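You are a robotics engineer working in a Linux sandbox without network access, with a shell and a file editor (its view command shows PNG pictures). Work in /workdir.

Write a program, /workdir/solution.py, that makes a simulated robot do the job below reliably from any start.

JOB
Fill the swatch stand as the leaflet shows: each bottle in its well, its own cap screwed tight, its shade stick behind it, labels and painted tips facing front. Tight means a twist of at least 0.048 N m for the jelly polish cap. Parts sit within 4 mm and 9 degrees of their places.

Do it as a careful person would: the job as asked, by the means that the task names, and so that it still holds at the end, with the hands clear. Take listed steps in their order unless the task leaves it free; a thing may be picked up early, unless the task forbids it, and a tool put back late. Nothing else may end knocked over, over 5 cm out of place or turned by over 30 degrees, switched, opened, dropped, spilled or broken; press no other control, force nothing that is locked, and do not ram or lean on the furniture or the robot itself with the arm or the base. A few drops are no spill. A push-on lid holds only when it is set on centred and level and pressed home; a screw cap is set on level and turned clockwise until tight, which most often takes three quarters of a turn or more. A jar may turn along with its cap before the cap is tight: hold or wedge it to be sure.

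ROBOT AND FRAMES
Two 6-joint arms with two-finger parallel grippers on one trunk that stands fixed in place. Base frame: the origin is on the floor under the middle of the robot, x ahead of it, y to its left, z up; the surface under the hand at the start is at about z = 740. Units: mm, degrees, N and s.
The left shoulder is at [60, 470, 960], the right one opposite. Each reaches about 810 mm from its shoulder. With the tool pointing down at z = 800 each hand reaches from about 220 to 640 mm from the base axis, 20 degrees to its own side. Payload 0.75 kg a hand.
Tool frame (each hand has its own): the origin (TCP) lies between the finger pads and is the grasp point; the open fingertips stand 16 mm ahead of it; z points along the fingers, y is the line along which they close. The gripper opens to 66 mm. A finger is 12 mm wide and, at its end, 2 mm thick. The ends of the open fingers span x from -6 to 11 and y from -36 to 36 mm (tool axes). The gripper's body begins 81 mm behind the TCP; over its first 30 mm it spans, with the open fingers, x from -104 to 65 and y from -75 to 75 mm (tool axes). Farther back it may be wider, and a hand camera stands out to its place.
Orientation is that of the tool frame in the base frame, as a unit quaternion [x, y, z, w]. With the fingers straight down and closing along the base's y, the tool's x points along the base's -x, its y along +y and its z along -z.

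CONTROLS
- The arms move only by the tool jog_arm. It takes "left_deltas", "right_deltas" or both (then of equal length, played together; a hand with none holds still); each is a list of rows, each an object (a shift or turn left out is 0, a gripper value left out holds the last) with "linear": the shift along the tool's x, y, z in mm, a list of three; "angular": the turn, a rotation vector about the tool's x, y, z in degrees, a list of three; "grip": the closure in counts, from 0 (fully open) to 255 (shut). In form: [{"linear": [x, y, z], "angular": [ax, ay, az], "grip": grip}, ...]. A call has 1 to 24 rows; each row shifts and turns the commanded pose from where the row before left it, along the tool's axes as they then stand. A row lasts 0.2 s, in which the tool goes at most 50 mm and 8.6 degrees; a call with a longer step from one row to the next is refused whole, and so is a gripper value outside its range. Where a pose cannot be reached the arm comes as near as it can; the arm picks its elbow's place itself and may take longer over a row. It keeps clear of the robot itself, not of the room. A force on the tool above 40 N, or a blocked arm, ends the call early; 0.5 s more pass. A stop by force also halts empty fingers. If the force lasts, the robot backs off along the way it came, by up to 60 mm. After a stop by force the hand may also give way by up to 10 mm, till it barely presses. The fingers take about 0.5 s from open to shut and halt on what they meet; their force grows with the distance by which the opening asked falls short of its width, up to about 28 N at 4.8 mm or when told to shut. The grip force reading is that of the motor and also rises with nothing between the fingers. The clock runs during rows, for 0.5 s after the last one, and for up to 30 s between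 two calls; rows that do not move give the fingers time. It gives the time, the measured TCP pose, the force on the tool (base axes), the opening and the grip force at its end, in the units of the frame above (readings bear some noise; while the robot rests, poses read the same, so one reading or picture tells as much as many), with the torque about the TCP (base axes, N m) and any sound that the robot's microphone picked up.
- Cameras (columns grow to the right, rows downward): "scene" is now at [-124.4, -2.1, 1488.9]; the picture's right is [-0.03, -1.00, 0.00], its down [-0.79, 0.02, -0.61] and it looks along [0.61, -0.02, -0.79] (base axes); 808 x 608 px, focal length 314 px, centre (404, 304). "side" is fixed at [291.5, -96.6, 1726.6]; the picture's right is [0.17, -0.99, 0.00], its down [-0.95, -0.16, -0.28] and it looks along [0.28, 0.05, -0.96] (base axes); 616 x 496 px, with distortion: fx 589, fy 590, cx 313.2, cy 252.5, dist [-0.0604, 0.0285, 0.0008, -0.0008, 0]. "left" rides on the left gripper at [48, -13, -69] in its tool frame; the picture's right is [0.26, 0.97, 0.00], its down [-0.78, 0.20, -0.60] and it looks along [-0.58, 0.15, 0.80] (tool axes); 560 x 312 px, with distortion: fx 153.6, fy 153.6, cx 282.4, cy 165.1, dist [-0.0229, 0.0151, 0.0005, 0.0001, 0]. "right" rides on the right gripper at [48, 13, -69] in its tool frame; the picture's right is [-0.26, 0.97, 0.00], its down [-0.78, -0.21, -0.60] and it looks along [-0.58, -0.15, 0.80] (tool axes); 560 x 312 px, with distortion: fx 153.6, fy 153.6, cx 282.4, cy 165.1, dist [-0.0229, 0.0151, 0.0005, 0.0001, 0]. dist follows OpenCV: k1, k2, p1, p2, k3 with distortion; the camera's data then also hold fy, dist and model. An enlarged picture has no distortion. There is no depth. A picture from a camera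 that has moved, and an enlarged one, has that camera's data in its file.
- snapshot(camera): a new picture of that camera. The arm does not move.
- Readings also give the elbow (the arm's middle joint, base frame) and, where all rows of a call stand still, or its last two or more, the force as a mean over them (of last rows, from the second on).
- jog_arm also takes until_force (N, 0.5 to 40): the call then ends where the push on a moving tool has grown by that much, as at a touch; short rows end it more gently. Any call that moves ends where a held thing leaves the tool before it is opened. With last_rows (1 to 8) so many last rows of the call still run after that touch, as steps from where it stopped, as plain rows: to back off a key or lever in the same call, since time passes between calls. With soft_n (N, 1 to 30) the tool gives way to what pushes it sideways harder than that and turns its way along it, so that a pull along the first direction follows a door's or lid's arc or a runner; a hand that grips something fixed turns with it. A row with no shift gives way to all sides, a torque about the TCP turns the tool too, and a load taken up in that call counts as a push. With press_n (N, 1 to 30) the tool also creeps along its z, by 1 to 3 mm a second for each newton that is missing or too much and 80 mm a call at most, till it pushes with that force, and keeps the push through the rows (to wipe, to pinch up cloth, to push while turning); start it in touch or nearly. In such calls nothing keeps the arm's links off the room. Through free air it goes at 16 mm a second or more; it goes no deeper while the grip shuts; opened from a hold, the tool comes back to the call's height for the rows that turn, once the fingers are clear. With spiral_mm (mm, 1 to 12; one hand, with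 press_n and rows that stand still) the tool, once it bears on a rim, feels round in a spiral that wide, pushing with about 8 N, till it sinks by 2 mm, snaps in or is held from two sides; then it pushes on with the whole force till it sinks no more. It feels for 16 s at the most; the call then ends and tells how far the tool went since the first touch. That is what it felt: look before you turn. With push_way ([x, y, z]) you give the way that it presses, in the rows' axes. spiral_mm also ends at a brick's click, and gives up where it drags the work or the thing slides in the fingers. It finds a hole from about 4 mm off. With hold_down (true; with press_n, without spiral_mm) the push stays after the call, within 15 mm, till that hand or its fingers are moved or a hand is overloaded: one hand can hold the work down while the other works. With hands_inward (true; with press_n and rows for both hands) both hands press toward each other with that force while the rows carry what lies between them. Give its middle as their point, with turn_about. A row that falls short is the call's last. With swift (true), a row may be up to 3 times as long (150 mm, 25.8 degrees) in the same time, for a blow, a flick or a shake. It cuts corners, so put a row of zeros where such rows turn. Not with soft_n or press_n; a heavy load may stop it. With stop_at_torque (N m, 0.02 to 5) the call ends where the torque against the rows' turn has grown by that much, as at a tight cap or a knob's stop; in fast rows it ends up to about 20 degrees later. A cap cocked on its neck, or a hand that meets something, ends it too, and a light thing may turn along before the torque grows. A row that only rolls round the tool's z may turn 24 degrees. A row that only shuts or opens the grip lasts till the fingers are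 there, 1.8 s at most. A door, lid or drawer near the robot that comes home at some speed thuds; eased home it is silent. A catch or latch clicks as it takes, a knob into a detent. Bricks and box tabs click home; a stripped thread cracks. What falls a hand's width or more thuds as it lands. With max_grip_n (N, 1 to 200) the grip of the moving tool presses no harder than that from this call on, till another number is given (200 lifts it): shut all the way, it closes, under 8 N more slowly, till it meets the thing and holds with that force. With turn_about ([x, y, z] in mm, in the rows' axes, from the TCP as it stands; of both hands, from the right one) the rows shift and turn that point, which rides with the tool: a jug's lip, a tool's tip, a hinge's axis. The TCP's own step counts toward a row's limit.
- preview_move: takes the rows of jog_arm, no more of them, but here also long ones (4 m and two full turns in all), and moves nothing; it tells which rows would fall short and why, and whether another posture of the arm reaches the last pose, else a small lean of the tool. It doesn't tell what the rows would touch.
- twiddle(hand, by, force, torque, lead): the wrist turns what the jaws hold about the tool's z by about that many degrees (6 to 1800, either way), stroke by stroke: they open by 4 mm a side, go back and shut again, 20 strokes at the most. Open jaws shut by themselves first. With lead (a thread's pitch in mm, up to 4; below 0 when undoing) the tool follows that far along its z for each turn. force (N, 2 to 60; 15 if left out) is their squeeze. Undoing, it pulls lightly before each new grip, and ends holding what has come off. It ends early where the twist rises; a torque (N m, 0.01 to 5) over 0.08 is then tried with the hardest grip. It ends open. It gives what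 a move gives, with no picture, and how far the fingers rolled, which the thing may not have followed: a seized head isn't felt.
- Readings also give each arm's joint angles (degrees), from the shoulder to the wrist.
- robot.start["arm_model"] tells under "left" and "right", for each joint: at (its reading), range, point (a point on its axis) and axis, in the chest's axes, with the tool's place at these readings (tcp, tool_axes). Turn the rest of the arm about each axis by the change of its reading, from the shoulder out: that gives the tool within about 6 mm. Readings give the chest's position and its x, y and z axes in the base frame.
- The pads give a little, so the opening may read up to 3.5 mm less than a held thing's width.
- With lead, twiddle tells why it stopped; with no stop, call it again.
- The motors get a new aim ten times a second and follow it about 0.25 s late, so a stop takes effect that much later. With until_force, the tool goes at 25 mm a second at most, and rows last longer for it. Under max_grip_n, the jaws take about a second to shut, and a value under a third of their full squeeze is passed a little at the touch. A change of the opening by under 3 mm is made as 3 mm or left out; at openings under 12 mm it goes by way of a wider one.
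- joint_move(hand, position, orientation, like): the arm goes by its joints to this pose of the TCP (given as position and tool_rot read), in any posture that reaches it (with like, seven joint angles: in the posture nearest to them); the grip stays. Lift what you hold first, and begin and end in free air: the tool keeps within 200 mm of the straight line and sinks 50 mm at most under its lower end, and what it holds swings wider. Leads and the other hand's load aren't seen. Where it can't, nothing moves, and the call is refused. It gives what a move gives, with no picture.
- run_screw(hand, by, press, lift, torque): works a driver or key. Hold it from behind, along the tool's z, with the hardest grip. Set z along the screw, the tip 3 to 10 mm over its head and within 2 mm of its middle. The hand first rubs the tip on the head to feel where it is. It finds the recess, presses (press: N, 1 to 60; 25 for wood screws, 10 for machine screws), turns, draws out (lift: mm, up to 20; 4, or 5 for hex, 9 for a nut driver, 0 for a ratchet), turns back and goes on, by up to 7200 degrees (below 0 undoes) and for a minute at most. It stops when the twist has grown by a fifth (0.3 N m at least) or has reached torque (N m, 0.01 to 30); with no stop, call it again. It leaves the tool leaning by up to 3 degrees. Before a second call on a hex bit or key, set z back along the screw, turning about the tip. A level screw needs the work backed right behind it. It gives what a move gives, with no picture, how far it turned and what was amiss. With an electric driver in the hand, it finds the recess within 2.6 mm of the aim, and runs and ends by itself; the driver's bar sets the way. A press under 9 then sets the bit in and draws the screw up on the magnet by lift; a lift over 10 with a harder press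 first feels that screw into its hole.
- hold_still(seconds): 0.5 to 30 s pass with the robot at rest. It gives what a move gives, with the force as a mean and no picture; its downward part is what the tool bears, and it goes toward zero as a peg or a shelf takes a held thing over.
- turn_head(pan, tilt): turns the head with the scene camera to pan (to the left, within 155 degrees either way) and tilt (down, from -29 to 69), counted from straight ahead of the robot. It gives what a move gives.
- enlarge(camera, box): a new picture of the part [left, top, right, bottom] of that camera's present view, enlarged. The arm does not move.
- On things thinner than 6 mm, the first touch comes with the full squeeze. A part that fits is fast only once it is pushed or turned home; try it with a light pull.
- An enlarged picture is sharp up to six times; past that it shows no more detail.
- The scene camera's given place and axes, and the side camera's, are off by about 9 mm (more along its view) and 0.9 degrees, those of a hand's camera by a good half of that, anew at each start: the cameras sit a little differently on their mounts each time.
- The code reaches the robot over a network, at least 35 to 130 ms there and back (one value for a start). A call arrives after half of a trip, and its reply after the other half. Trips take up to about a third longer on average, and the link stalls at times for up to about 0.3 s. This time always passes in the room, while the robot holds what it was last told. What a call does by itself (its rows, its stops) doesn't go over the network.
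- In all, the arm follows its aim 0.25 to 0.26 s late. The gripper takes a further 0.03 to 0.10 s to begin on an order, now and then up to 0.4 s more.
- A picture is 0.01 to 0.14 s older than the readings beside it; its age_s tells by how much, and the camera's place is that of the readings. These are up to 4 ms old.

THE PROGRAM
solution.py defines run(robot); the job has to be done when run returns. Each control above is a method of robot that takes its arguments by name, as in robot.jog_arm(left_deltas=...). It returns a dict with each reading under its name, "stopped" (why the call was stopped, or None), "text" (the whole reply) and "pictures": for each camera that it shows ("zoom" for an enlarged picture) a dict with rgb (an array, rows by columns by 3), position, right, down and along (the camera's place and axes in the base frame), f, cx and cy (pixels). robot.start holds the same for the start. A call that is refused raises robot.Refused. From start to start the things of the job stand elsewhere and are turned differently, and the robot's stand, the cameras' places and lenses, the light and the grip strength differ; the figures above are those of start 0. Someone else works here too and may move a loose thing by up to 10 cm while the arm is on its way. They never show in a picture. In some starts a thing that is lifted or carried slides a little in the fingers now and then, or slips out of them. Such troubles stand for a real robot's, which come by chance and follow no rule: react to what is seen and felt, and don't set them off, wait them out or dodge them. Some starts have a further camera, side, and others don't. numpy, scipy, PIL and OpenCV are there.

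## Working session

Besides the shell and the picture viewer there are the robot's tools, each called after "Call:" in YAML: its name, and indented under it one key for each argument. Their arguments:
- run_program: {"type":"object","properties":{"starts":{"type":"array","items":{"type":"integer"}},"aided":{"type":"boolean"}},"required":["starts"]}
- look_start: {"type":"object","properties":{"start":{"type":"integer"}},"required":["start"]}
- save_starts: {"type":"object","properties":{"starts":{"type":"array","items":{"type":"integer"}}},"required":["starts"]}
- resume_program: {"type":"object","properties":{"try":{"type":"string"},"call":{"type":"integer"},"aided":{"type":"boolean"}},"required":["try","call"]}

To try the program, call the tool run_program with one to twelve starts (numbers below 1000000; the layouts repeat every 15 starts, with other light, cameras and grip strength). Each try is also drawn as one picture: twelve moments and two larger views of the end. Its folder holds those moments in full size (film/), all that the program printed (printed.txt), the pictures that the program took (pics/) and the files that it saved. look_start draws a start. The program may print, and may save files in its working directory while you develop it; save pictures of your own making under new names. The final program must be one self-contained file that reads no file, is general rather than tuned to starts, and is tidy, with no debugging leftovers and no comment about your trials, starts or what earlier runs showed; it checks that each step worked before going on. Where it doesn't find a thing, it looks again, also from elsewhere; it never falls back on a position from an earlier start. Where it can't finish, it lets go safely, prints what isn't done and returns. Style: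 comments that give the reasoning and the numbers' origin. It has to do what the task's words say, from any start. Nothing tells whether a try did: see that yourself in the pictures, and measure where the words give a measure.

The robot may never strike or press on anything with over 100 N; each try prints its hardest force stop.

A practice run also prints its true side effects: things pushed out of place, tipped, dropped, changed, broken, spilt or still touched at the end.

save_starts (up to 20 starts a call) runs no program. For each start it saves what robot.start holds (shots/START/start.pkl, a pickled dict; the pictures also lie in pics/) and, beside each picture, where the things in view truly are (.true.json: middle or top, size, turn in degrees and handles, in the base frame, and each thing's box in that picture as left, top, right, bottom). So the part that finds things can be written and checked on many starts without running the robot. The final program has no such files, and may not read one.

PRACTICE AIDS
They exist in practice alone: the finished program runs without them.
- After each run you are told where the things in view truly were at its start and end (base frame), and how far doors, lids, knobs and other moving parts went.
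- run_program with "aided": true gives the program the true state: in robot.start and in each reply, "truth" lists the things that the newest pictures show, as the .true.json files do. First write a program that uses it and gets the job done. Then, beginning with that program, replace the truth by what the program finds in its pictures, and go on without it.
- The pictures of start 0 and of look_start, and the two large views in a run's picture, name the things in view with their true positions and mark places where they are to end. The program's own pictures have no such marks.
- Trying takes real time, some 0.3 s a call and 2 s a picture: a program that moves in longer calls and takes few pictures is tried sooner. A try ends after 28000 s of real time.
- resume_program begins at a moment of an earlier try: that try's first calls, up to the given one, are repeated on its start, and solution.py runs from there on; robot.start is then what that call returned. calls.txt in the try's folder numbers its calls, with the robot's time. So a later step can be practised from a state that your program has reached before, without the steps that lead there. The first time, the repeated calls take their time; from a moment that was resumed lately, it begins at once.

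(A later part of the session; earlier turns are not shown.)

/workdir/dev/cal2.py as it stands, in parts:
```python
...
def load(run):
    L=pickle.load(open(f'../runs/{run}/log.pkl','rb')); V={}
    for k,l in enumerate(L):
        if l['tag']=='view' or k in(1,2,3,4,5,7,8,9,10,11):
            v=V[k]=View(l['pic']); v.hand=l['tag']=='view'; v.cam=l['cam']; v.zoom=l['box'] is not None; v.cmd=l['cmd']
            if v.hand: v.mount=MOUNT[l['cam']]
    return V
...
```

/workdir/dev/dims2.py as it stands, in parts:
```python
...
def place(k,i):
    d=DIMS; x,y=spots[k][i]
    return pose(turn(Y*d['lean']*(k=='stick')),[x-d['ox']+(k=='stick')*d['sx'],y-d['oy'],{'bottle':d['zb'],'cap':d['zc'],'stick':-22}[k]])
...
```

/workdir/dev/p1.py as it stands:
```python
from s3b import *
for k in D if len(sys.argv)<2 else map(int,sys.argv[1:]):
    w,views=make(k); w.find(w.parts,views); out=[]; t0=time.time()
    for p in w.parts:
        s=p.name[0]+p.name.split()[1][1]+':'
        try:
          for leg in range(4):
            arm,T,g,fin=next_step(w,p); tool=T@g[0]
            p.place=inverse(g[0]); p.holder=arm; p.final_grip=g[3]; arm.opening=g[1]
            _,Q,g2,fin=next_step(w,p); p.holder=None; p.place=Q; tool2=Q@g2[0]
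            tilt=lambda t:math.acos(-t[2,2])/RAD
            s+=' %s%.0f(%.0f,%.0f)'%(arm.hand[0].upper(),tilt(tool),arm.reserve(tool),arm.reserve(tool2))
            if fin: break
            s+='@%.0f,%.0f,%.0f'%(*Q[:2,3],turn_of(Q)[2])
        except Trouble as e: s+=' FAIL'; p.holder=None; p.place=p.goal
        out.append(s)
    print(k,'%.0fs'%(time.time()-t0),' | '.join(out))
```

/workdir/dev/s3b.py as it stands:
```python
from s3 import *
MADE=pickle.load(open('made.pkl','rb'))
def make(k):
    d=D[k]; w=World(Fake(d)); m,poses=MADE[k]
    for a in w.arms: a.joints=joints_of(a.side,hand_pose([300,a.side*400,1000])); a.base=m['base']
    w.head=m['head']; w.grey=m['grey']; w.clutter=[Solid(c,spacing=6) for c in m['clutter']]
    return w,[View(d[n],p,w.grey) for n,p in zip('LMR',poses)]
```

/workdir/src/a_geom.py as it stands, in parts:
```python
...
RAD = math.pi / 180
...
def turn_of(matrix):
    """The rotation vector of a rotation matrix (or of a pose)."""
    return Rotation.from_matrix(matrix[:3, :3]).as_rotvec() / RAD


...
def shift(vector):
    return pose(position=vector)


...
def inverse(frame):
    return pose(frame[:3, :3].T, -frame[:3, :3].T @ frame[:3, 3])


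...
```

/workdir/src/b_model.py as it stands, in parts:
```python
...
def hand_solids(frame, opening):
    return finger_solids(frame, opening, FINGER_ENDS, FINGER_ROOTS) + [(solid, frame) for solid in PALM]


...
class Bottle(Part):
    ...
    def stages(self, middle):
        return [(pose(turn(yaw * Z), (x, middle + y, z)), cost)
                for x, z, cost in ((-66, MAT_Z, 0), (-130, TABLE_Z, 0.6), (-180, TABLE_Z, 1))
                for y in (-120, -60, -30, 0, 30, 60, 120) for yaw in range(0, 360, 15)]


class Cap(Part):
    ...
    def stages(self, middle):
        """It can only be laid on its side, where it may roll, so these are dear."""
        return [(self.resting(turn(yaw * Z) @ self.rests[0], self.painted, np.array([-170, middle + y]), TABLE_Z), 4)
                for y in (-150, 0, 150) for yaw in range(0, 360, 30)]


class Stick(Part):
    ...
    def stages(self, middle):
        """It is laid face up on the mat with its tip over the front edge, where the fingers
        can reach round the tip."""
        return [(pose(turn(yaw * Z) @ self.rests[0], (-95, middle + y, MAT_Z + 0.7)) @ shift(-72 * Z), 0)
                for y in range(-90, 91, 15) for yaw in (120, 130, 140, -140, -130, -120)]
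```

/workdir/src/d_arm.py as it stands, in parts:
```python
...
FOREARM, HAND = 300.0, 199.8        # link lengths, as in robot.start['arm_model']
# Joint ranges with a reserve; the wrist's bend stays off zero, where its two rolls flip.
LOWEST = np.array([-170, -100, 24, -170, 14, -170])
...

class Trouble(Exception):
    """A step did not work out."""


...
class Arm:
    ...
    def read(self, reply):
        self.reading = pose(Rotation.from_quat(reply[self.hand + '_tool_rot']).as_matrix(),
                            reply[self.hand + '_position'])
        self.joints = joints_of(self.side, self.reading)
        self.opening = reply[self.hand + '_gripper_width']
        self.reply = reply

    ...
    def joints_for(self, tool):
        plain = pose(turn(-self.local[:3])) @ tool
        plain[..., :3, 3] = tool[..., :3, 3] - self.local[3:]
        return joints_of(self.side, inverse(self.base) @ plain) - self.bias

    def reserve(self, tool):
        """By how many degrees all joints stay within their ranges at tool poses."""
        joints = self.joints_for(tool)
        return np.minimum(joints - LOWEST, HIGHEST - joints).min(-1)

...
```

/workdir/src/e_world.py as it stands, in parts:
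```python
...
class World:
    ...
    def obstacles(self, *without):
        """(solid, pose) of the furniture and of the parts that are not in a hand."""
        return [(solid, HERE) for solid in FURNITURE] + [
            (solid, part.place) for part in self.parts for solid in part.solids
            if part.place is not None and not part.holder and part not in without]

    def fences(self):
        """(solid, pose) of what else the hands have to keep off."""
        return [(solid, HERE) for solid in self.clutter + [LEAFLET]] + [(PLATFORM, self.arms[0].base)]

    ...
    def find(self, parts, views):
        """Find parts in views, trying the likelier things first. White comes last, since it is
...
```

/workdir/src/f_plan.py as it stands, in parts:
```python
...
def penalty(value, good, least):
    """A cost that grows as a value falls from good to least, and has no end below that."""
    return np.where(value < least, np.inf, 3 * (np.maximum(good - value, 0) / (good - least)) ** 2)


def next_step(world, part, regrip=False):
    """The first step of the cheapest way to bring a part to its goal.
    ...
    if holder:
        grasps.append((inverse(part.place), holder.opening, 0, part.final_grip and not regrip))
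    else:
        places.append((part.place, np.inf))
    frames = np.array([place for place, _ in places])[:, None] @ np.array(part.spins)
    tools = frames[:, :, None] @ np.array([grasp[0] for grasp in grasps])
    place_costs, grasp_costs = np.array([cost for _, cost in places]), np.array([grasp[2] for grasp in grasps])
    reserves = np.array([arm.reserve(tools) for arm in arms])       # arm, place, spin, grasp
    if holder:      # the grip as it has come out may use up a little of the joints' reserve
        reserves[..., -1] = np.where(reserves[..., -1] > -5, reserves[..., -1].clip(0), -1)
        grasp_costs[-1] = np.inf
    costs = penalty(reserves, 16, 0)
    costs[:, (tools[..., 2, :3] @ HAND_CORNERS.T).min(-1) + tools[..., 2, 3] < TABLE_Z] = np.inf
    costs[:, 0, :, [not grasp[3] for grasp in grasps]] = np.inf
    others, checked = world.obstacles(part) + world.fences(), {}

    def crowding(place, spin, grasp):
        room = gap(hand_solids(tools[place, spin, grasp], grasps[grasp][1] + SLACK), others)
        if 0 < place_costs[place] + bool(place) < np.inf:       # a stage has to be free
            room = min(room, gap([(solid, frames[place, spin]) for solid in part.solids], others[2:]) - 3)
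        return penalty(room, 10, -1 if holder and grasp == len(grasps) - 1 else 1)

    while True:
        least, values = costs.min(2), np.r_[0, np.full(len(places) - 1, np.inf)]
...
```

```bash
cd /workdir/dev; cat > p2.py <<'E'
from s3b import *
w,views=make(103); w.find(w.parts,views); print(inverse(w.arms[0].base)[:3,3],turn_of(w.arms[0].base))
for a in w.arms: a.base=shift(-np.array([583.5,-48,772]))
w.parts[0].place=w.parts[0].goal
p=w.parts[1]; others=w.obstacles(p)+w.fences()
for g in p.grasps[:15]:
    t=p.goal@g[0]; print('%.0f'%(math.acos(-t[2,2])/RAD),[a.joints_for(t).round() for a in w.arms],gap(hand_solids(t,35),others), gap(hand_solids(p.place@g[0],35),others))
p=w.parts[12]; others=w.obstacles(p)+w.fences()
for T,c in p.stages(48)[36:42]:
    print(T[:3,3],T[:3,2],gap([(s,T) for s in p.solids],others[2:]))
    for g in p.grasps[3::2]:
        t=T@g[0]; print('   %.0f'%(math.acos(-t[2,2])/RAD),[a.joints_for(t).round() for a in w.arms],gap(hand_solids(t,24),others))
E
python p2.py
```

```text
[588.29 -48.64 769.93] [0.   0.   0.29]
90 [array([ 31.,  90.,  12.,  71., 147.,  67.]), array([ 34.,  90.,  12.,  73., 144.,  69.])] -29.0 -28.03171938301216
70 [array([ 32.,  86.,  12.,  48., 138.,  51.]), array([ 34.,  86.,  12.,  50., 137.,  54.])] -31.238293082059755 -24.924395452945788
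55 [array([ 33.,  83.,  12.,  35., 130.,  45.]), array([ 35.,  82.,  12.,  37., 129.,  47.])] -47.10008240394498 -21.693457429386825
25 [array([ 36.,  77.,  12.,  15., 111.,  39.]), array([ 38.,  78.,  12.,  16., 110.,  41.])] -22.825051376358516 -16.143518717560823
0 [array([40., 76., 12., -0., 92., 40.]), array([43., 76., 12., -0., 92., 43.])] 6.0 13.972489263325242
12 [array([43., 76., 12., -8., 83., 43.]), array([45., 76., 12., -9., 84., 46.])] 5.0041463444435905 11.620979574751965
20 [array([ 45.,  76.,  12., -14.,  78.,  46.]), array([ 47.,  76.,  12., -15.,  78.,  49.])] 4.410514041799836 9.360419209731331
28 [array([ 46.,  77.,  12., -21.,  72.,  50.]), array([ 49.,  77.,  12., -22.,  73.,  52.])] 3.886747000352692 9.317045733525363
36 [array([ 48.,  73.,  24., -30.,  61.,  58.]), array([ 51.,  79.,  12., -29.,  68.,  57.])] 3.4430397497877365 9.32640524378474
44 [array([ 50.,  67.,  40., -43.,  51.,  71.]), array([ 52.,  80.,  12., -38.,  63.,  63.])] 3.0880285470277116 9.340871321325697
52 [array([ 51.,  65.,  48., -58.,  46.,  86.]), array([ 54.,  83.,  12., -48.,  59.,  70.])] 2.8286232813150747 9.345892100096313
60 [array([ 53.,  65.,  52., -74.,  46., 101.]), array([ 55.,  78.,  25., -62.,  53.,  85.])] 2.669872981077809 8.89759943136213
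75 [array([ 55.,  70.,  55., -97.,  53., 122.]), array([ 57.,  81.,  31., -87.,  54., 106.])] -4.8025642740103365 -9.885830578057032
90 [array([  55.,   78.,   49., -113.,   63.,  132.]), array([  58.,   95.,   12., -101.,   59.,  110.])] -20.299999999999997 -23.644596051214954
110 [array([  54.,  101.,   16., -126.,   70.,  130.]), array([  57.,  101.,   12., -123.,   70.,  125.])] -24.502770301823645 -24.76760269614236
[-59.   -14.35 -23.3 ] [-0.5   0.87  0.  ] 23.799330306981368
   40 [array([ 44.,  49.,  84.,  52.,  13., 117.]), array([ 60.,  83.,  12., -35., 105., -63.])] -3.2465357054050443
   28 [array([ 45.,  51.,  73.,  14.,  30., 154.]), array([ 57.,  81.,  12., -25., 100., -64.])] -2.771734590545563
   15 [array([ 46.,  58.,  55.,   4.,  53., 164.]), array([ 54.,  79.,  12., -14.,  95., -67.])] -2.432998325933383
[-48.72  -7.16 -23.3 ] [-0.64  0.77  0.  ] 15.29928790595193
   40 [array([ 47.,  48.,  85.,  17.,   7., 160.]), array([ 61.,  83.,  12., -38., 100., -71.])] -1.5301075463662528
   28 [array([ 47.,  51.,  74.,   3.,  28., 175.]), array([ 58.,  81.,  12., -27.,  96., -73.])] -1.1275987802798397
   15 [array([ 47.,  58.,  55.,   1.,  52., 177.]), array([ 54.,  79.,  12., -15.,  93., -76.])] -1.3977221455233
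[-39.84   1.72 -23.3 ] [-0.77  0.64  0.  ] 6.898296548512928
   40 [array([  50.,   48.,   85.,  -42.,   10., -130.]), array([ 61.,  83.,  12., -39.,  94., -78.])] 0.1125968877558865
   28 [array([  49.,   51.,   73.,   -9.,   28., -164.]), array([ 58.,  81.,  12., -28.,  92., -81.])] -0.38881465424942974
   15 [array([  49.,   58.,   55.,   -3.,   52., -170.]), array([ 54.,  79.,  12., -15.,  90., -86.])] -0.903682253354603
[-39.84  94.28 -23.3 ] [-0.77 -0.64  0.  ] 6.952699369491578
   40 [array([ 61.,  83.,  12., -39.,  94., -78.]), array([  50.,   48.,   85.,  -42.,   10., -130.])] 0.112596887755954
   28 [array([ 58.,  81.,  12., -28.,  92., -81.]), array([  49.,   51.,   73.,   -9.,   28., -164.])] -0.38881465424942974
   15 [array([ 54.,  79.,  12., -15.,  90., -86.]), array([  49.,   58.,   55.,   -3.,   52., -170.])] -0.903682253354603
[-48.72 103.16 -23.3 ] [-0.64 -0.77  0.  ] 15.28405061604125
   40 [array([ 61.,  83.,  12., -38., 100., -71.]), array([ 47.,  48.,  85.,  17.,   7., 160.])] -1.5301075463662528
   28 [array([ 58.,  81.,  12., -27.,  96., -73.]), array([ 47.,  51.,  74.,   3.,  28., 175.])] -1.1275987802798397
   15 [array([ 54.,  79.,  12., -15.,  93., -76.]), array([ 47.,  58.,  55.,   1.,  52., 177.])] -1.3977221455233
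[-59.   110.35 -23.3 ] [-0.5  -0.87  0.  ] 23.830985715777565
   40 [array([ 60.,  83.,  12., -35., 105., -63.]), array([ 44.,  49.,  84.,  52.,  13., 117.])] -3.2465357054050443
   28 [array([ 57.,  81.,  12., -25., 100., -64.]), array([ 45.,  51.,  73.,  14.,  30., 154.])] -2.771734590545563
   15 [array([ 54.,  79.,  12., -14.,  95., -67.]), array([ 46.,  58.,  55.,   4.,  53., 164.])] -2.432998325933383
```

```bash
cd /workdir; python - <<'E'
p='src/b_model.py'; s=open(p).read()
s=s.replace('''        can reach round the tip."""''','''        can reach round the tip. Its middle stays 12 mm inside of that edge."""''')
s=s.replace("shift(-72 * Z), 0)\n                for y in range(-90, 91, 15) for yaw in (120, 130, 140, -140, -130, -120)]","shift(-62 * Z), 0)\n                for y in range(-60, 61, 15) for yaw in (145, 155, 165, 195, 205, 215)]")
open(p,'w').write(s)
p='src/f_plan.py'; s=open(p).read()
s=s.replace('''    if holder:      # the grip as it has come out may use up a little of the joints' reserve
        reserves[..., -1] = np.where(reserves[..., -1] > -5, reserves[..., -1].clip(0), -1)
        grasp_costs[-1] = np.inf
    costs = penalty(reserves, 16, 0)
''','''    costs = penalty(reserves, 16, 0)
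    if holder:      # the grip as it has come out may go a little beyond the joints' reserve
        costs[..., -1] = 3 * penalty(reserves[..., -1], 16, -4)
        grasp_costs[-1] = np.inf
''')
open(p,'w').write(s)
E
cd dev; sed -i 's/except Trouble as e: s+=. FAIL.;/except Trouble as e: s+=" FAIL"+("h" if p.holder else "");/' p1.py; time python p1.py 100 101 103 113 102 104
```

```text
100 3s b1: L20(20,12) | b2: L20(17,18)@-66,172,45 L36(14,9) | b3: L12(15,13)@-66,112,60 R36(10,8) | b4: L28(13,15)@-66,52,90 R28(11,14) | b5: L28(20,15)@-66,52,90 R28(11,20) | b6: L36(14,16)@-130,22,-15 R20(15,23) | c1: R44(22,9) | c2: R36(28,13) | c3: R28(18,16) | c4: R28(18,19) | c5: R28(19,20) | c6: R28(24,19) | s1: R65(23,12)@-44,148,-107 L22(11,15) | s2: L46(15,10) | s3: R58(12,10) | s4: L70(18,11)@-44,148,-107 R28(12,16) | s5: L77(16,13)@-44,148,-107 R28(12,22) | s6: R30(16,25)
101 3s b1: L36(18,14)@-66,130,-15 L52(14,1) | b2: L36(18,15)@-180,100,0 R36(16,4) | b3: L28(16,17)@-130,130,90 R36(13,12) | b4: L44(14,11)@-130,40,-30 R20(14,14) | b5: L36(12,15)@-180,70,-15 R20(17,19) | b6: L36(18,15)@-180,70,-15 R20(17,23) | c1: R44(17,11) | c2: R36(29,16) | c3: R28(22,17) | c4: R28(24,19) | c5: R28(25,16) | c6: R28(23,22) | s1: R58(12,8)@-35,161,-119 L28(9,0) | s2: L52(15,8)@-39,14,113 R28(9,6) | s3: R58(9,14) | s4: L64(18,12)@-35,176,-119 R40(6,20) | s5: L58(9,11)@-35,176,-119 R40(6,16) | s6: R30(16,26)
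103 2s b1: L36(11,6) | b2: FAIL | b3: L28(16,15)@-180,76,15 R52(14,0) | b4: L12(11,16)@-180,76,90 R44(17,8) | b5: L20(11,11)@-180,166,75 R44(8,15) | b6: L36(20,13)@-130,46,90 R36(14,19) | c1: R65(18,1) | c2: R44(18,6) | c3: R45(22,11) | c4: R36(24,16) | c5: R28(22,17) | c6: R28(19,23) | s1: R64(15,6)@-39,-41,113 L40(7,7) | s2: FAIL | s3: FAIL | s4: L52(11,7)@-39,-41,113 R28(6,9) | s5: L52(13,7)@-39,-41,113 R22(7,14) | s6: R38(14,18)
113 3s b1: L28(16,8) | b2: L12(19,11)@-66,180,30 L44(14,3) | b3: L20(21,15)@-130,120,30 R36(14,10) | b4: L44(14,14)@-130,30,-15 R28(15,15) | b5: L36(20,13)@-130,30,-15 R20(15,19) | b6: L36(14,13)@-130,30,-15 R20(15,24) | c1: R44(22,10) | c2: R36(29,15) | c3: R28(19,17) | c4: R39(3,16) | c5: R28(20,19) | c6: R27(25,19) | s1: R64(22,12)@-39,-26,113 L34(10,12) | s2: L58(18,3) | s3: R58(11,12) | s4: L70(22,11)@-39,147,-113 R34(12,19) | s5: L64(17,11)@-39,147,-113 R34(12,22) | s6: R30(16,26)
102 3s b1: L36(14,9) | b2: L20(22,21)@-66,172,0 L52(23,3) | b3: L28(17,12)@-130,82,15 R52(13,4) | b4: L28(13,17)@-180,52,0 R36(17,10) | b5: L36(10,17)@-130,52,90 R28(14,14) | b6: L36(15,16)@-180,-8,-30 R20(18,17) | c1: R52(19,4) | c2: R44(19,10) | c3: R36(30,13) | c4: R28(19,15) | c5: R28(19,20) | c6: R28(20,24) | s1: R64(15,9)@-39,-34,113 L40(11,10) | s2: L64(18,1) | s3: R64(11,3) | s4: L64(17,9)@-39,138,-113 R40(10,11) | s5: L52(16,11)@-39,-34,113 R22(9,17) | s6: R38(17,21)
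104 2s b1: L36(10,6) | b2: FAIL | b3: FAIL | b4: L20(18,14)@-180,74,15 R44(14,7) | b5: L36(16,14)@-180,44,0 R36(14,12) | b6: L28(13,17)@-180,44,90 R28(17,16) | c1: R65(16,-1) | c2: R44(19,5) | c3: R44(21,10) | c4: R36(23,15) | c5: R28(16,17) | c6: R27(18,21) | s1: R64(17,5)@-39,-42,113 L40(7,7) | s2: FAIL | s3: FAIL | s4: L64(16,5)@-39,130,-113 R40(7,6) | s5: L52(13,7)@-39,-42,113 R22(5,13) | s6: R38(13,17)
real	0m37.199s
user	0m36.902s
sys	0m0.480s
```

```bash
cd /workdir/dev; cat > p2.py <<'E'
from s3b import *
w,views=make(103); w.find(w.parts,views); print(inverse(w.arms[0].base)[:3,3],turn_of(w.arms[0].base))
w.parts[0].place=w.parts[0].goal
p=w.parts[1]; others=w.obstacles(p)+w.fences(); print(p.place)
for g in p.grasps[6:12]:
    t=p.goal@g[0]; print('%.0f'%(math.acos(-t[2,2])/RAD),g[1:],[a.joints_for(t).round() for a in w.arms],w.arms[0].joints_for(p.place@g[0]).round(),gap(hand_solids(t,35),others), gap(hand_solids(p.place@g[0],35),others))
try: print(next_step(w,p))
except Trouble as e:
    L=sys.exc_info()[2].tb_next.tb_frame.f_locals; print(L['steps'],L['checked'])
E
python p2.py; python - <<'E'
import pickle
d=pickle.load(open('/workdir/shots/0/start.pkl','rb')); print([ (j['range']) for j in d['arm_model']['left']['joints']] if 'joints' in d['arm_model']['left'] else d['arm_model']['left'])
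E
```

```text
[588.29 -48.64 769.93] [0.   0.   0.29]
[[  1.     0.03  -0.   -60.79]
 [ -0.03   1.     0.   190.08]
 [  0.    -0.     1.   -24.07]
 [  0.     0.     0.     1.  ]]
20 (22, 0.26666666666666666, True) [array([ 44.,  77.,  12., -14.,  77.,  45.]), array([ 47.,  77.,  12., -15.,  78.,  49.])] [ 39.  46.  75. -17.  44.  48.] 4.410514041799836 9.360419209731331
28 (22, 0.13333333333333333, True) [array([ 46.,  78.,  12., -21.,  71.,  49.]), array([ 49.,  78.,  12., -22.,  72.,  52.])] [ 41.  44.  82. -31.  35.  62.] 3.886747000352692 9.317045733525363
36 (22, 0.0, True) [array([ 48.,  79.,  13., -28.,  66.,  54.]), array([ 50.,  79.,  12., -30.,  67.,  57.])] [ 43.  43.  88. -51.  30.  82.] 3.4430397497877365 9.32640524378474
44 (22, 0.13333333333333333, True) [array([ 49.,  68.,  37., -43.,  51.,  70.]), array([ 52.,  81.,  12., -38.,  63.,  63.])] [ 45.  43.  93. -74.  30. 106.] 3.0880285470277116 9.340871321325697
52 (22, 0.26666666666666666, True) [array([ 51.,  66.,  46., -58.,  46.,  85.]), array([ 54.,  83.,  12., -48.,  59.,  70.])] [ 47.  44.  97. -94.  34. 127.] 2.8286232813150747 9.345892100096313
60 (22, 0.4, True) [array([ 52.,  66.,  50., -73.,  46., 100.]), array([ 55.,  82.,  18., -60.,  55.,  81.])] [  48.   46.   99. -108.   41.  141.] 2.669872981077809 8.89759943136213
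[(np.int64(0), 505, np.int64(0)), (np.int64(0), np.int64(0), np.int64(0))] {}
{'at': [59.62, 8.55, 0.0, 76.66, 0.04, 95.54, 59.55], 'range': [[-175.0, 175.0], [-104.0, 70.0], [0.0, 0.0], [2.0, 178.0], [-175.0, 175.0], [-105.0, 126.0], [-175.0, 175.0]], 'point': [[60.0, 470.0, -48.1], [60.0, 470.0, 0.0], [60.0, 470.0, 0.0], [112.3, 380.7, 287.8], [213.1, 208.8, 304.5], [263.5, 122.8, 312.9], [262.7, 124.0, 208.2]], 'axis': [[0.0, 0.0, -1.0], [0.8627, 0.5057, 0.0], [0.0, 0.0, 0.0], [0.8627, 0.5057, 0.0], [-0.5039, 0.8597, -0.0836], [0.8628, 0.5056, -0.0007], [0.0072, -0.0109, 0.9999]], 'slides': [False, False, False, False, False, False, False], 'tcp': [262.1, 125.0, 113.2], 'tool_axes': [[-1.0, 0.0005, 0.0064], [0.0006, 0.9999, 0.0109], [-0.0064, 0.0109, -0.9999]]}
```

```bash
cd /workdir/dev; cat >> p2.py <<'E'
    print(L['least'][0,505,:15],L['least'][0,0,:15],L['reserves'][0,0,0,:15],L['reserves'][0,505,0,:15],L['setting'].min(1)[0,:15],L['values'][:10],np.isnan(L['least']).sum())
E
python p2.py | tail -3
```

```text
60 (22, 0.4, True) [array([ 52.,  66.,  50., -73.,  46., 100.]), array([ 55.,  82.,  18., -60.,  55.,  81.])] [  48.   46.   99. -108.   41.  141.] 2.669872981077809 8.89759943136213
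[(np.int64(0), 505, np.int64(0)), (np.int64(0), np.int64(0), np.int64(0))] {}
[ inf  inf  inf  inf 0.88 0.   0.   0.   0.   0.   0.   0.    inf  inf  inf] [inf inf inf inf inf inf inf inf inf inf inf inf inf inf inf] [-28.85 -20.43 -16.68 -12.03 -12.03 -12.03 -12.03 -12.03 -12.69  -2.47  -0.39  -0.48  -4.53 -12.72 -36.69] [-33.71 -23.55 -18.17 -12.46   7.34  16.05  19.72  21.38  16.06  15.59  19.95  19.6   12.86   3.92  -9.69] [inf inf inf inf inf inf inf inf inf inf inf inf inf inf inf] [ 0. inf inf inf inf inf inf inf inf inf] 0
```

```bash
cd /workdir; python - <<'E'
p='src/d_arm.py'; s=open(p).read()
a=s.index("# Joint ranges with a reserve"); b=s.index("class Trouble")
s=s[:a]+'''# Joint ranges, a little inside of the told ones. The elbow stays off 11, where the arm is
# stretched, and the wrist's bend off zero, where its two rolls flip. A degree counts the more
# the farther it moves the hand.
LOWEST = np.array([-171, -100, 18, -171, 14, -171])
HIGHEST = np.array([171, 69, 174, 171, 120, 171])
WEIGHTS = np.array([2.5, 2.5, 0.7, 1, 1, 1])


'''+s[b:]
s=s.replace('''        """By how many degrees all joints stay within their ranges at tool poses."""''','''        """How far all joints stay within their ranges at tool poses."""''')
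s=s.replace("return np.minimum(joints - LOWEST, HIGHEST - joints).min(-1)","return (WEIGHTS * np.minimum(joints - LOWEST, HIGHEST - joints)).min(-1)")
open(p,'w').write(s)
p='src/f_plan.py'; s=open(p).read()
s=s.replace("3 * penalty(reserves[..., -1], 16, -4)","2 * penalty(reserves[..., -1], 16, -2)")
open(p,'w').write(s)
E
cd dev; sed -i 's/w,views=make(k); w.find(w.parts,views); out=\[\]/w,views=make(k); w.find(w.parts,views); w.arms[0].base=w.arms[1].base=shift(-np.array([583.5 if k%15 in(3,12,13,14) else 533.5,-98 if k%15==11 else -48,772])); out=[]/' p1.py; time python p1.py 100 101 103 113 104
```

```text
100 4s b1: L20(25,22) | b2: L28(13,29)@-66,168,45 L28(34,14) | b3: L20(20,19)@-66,48,0 R28(25,17) | b4: L44(14,22)@-66,-12,-15 R20(31,24) | b5: L28(32,22)@-66,-12,135 R20(18,34) | b6: L36(14,22)@-66,-12,-30 R20(25,30) | c1: R44(21,19) | c2: R28(30,15) | c3: R28(21,24) | c4: R28(21,32) | c5: R28(22,23) | c6: R28(17,18) | s1: R71(21,22)@-44,144,-107 L40(17,29) | s2: L46(16,16) | s3: R64(13,28) | s4: L77(17,16)@-44,-48,107 R40(17,28) | s5: L52(19,17)@-44,144,-107 R22(22,30) | s6: R30(20,33)
101 3s b1: L36(18,21) | b2: L36(24,22)@-66,38,-30 R28(26,19) | b3: L28(29,22)@-66,38,135 R20(18,25) | b4: L44(15,22)@-66,38,-15 R20(31,35) | b5: L28(31,22)@-66,38,-45 R20(18,30) | b6: L36(19,22)@-66,38,-30 R20(25,25) | c1: R28(19,17) | c2: R28(31,25) | c3: R28(22,29) | c4: R28(24,32) | c5: R28(25,17) | c6: R28(23,22) | s1: R64(20,5) | s2: L77(30,16)@-44,2,107 R40(17,24) | s3: R30(14,18) | s4: L77(23,16)@-44,2,107 R40(17,22) | s5: L52(25,17)@-44,194,-107 R22(22,29) | s6: R30(16,27)
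103 4s b1: L28(19,14) | b2: L52(21,9) | b3: L36(8,15)@-66,48,0 R52(19,12) | b4: L20(14,15)@-66,108,75 R44(14,27) | b5: L28(18,22)@-180,-12,165 R20(24,21) | b6: L36(14,15)@-66,48,0 R36(15,19) | c1: R58(27,8) | c2: R44(18,18) | c3: R36(28,19) | c4: R28(17,22) | c5: R28(22,29) | c6: R28(19,23) | s1: R64(15,25)@-39,-38,113 L40(16,21) | s2: L64(17,5) | s3: R64(12,8) | s4: L64(17,19)@-39,-38,113 R40(20,23) | s5: L52(19,16)@-39,-38,113 R40(20,23) | s6: R38(14,29)
113 3s b1: L20(24,22) | b2: L20(19,19)@-66,168,15 L28(33,14) | b3: L20(20,19)@-66,48,0 R28(25,17) | b4: L44(14,22)@-66,-12,-15 R20(31,24) | b5: L28(23,22)@-66,-12,-45 R20(18,34) | b6: L36(14,22)@-66,-12,-30 R20(25,30) | c1: R44(21,19) | c2: R28(30,15) | c3: R28(20,24) | c4: R39(1,33) | c5: R28(22,23) | c6: R28(18,18) | s1: R70(22,22)@-44,144,-107 L40(17,29) | s2: L46(16,16) | s3: R64(13,28) | s4: L77(17,16)@-44,-48,107 R40(17,28) | s5: L77(29,16)@-44,-48,107 R40(17,23) | s6: R30(19,33)
104 3s b1: L28(19,14) | b2: L0(23,19)@-66,168,0 L52(23,9) | b3: FAIL | b4: L52(18,19)@-66,48,0 R36(15,25) | b5: L36(22,15)@-66,48,0 R36(15,25) | b6: L52(19,15)@-66,-12,105 R20(15,30) | c1: R58(27,8) | c2: R44(19,18) | c3: R36(28,19) | c4: R28(18,22) | c5: R28(18,29) | c6: R27(19,23) | s1: R64(16,25)@-39,-38,113 L40(16,21) | s2: L64(17,5) | s3: R64(12,8) | s4: L64(16,19)@-39,-38,113 R40(20,23) | s5: L52(19,16)@-39,-38,113 R40(20,23) | s6: R38(13,29)
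real	0m33.259s
user	0m33.145s
sys	0m0.296s
```

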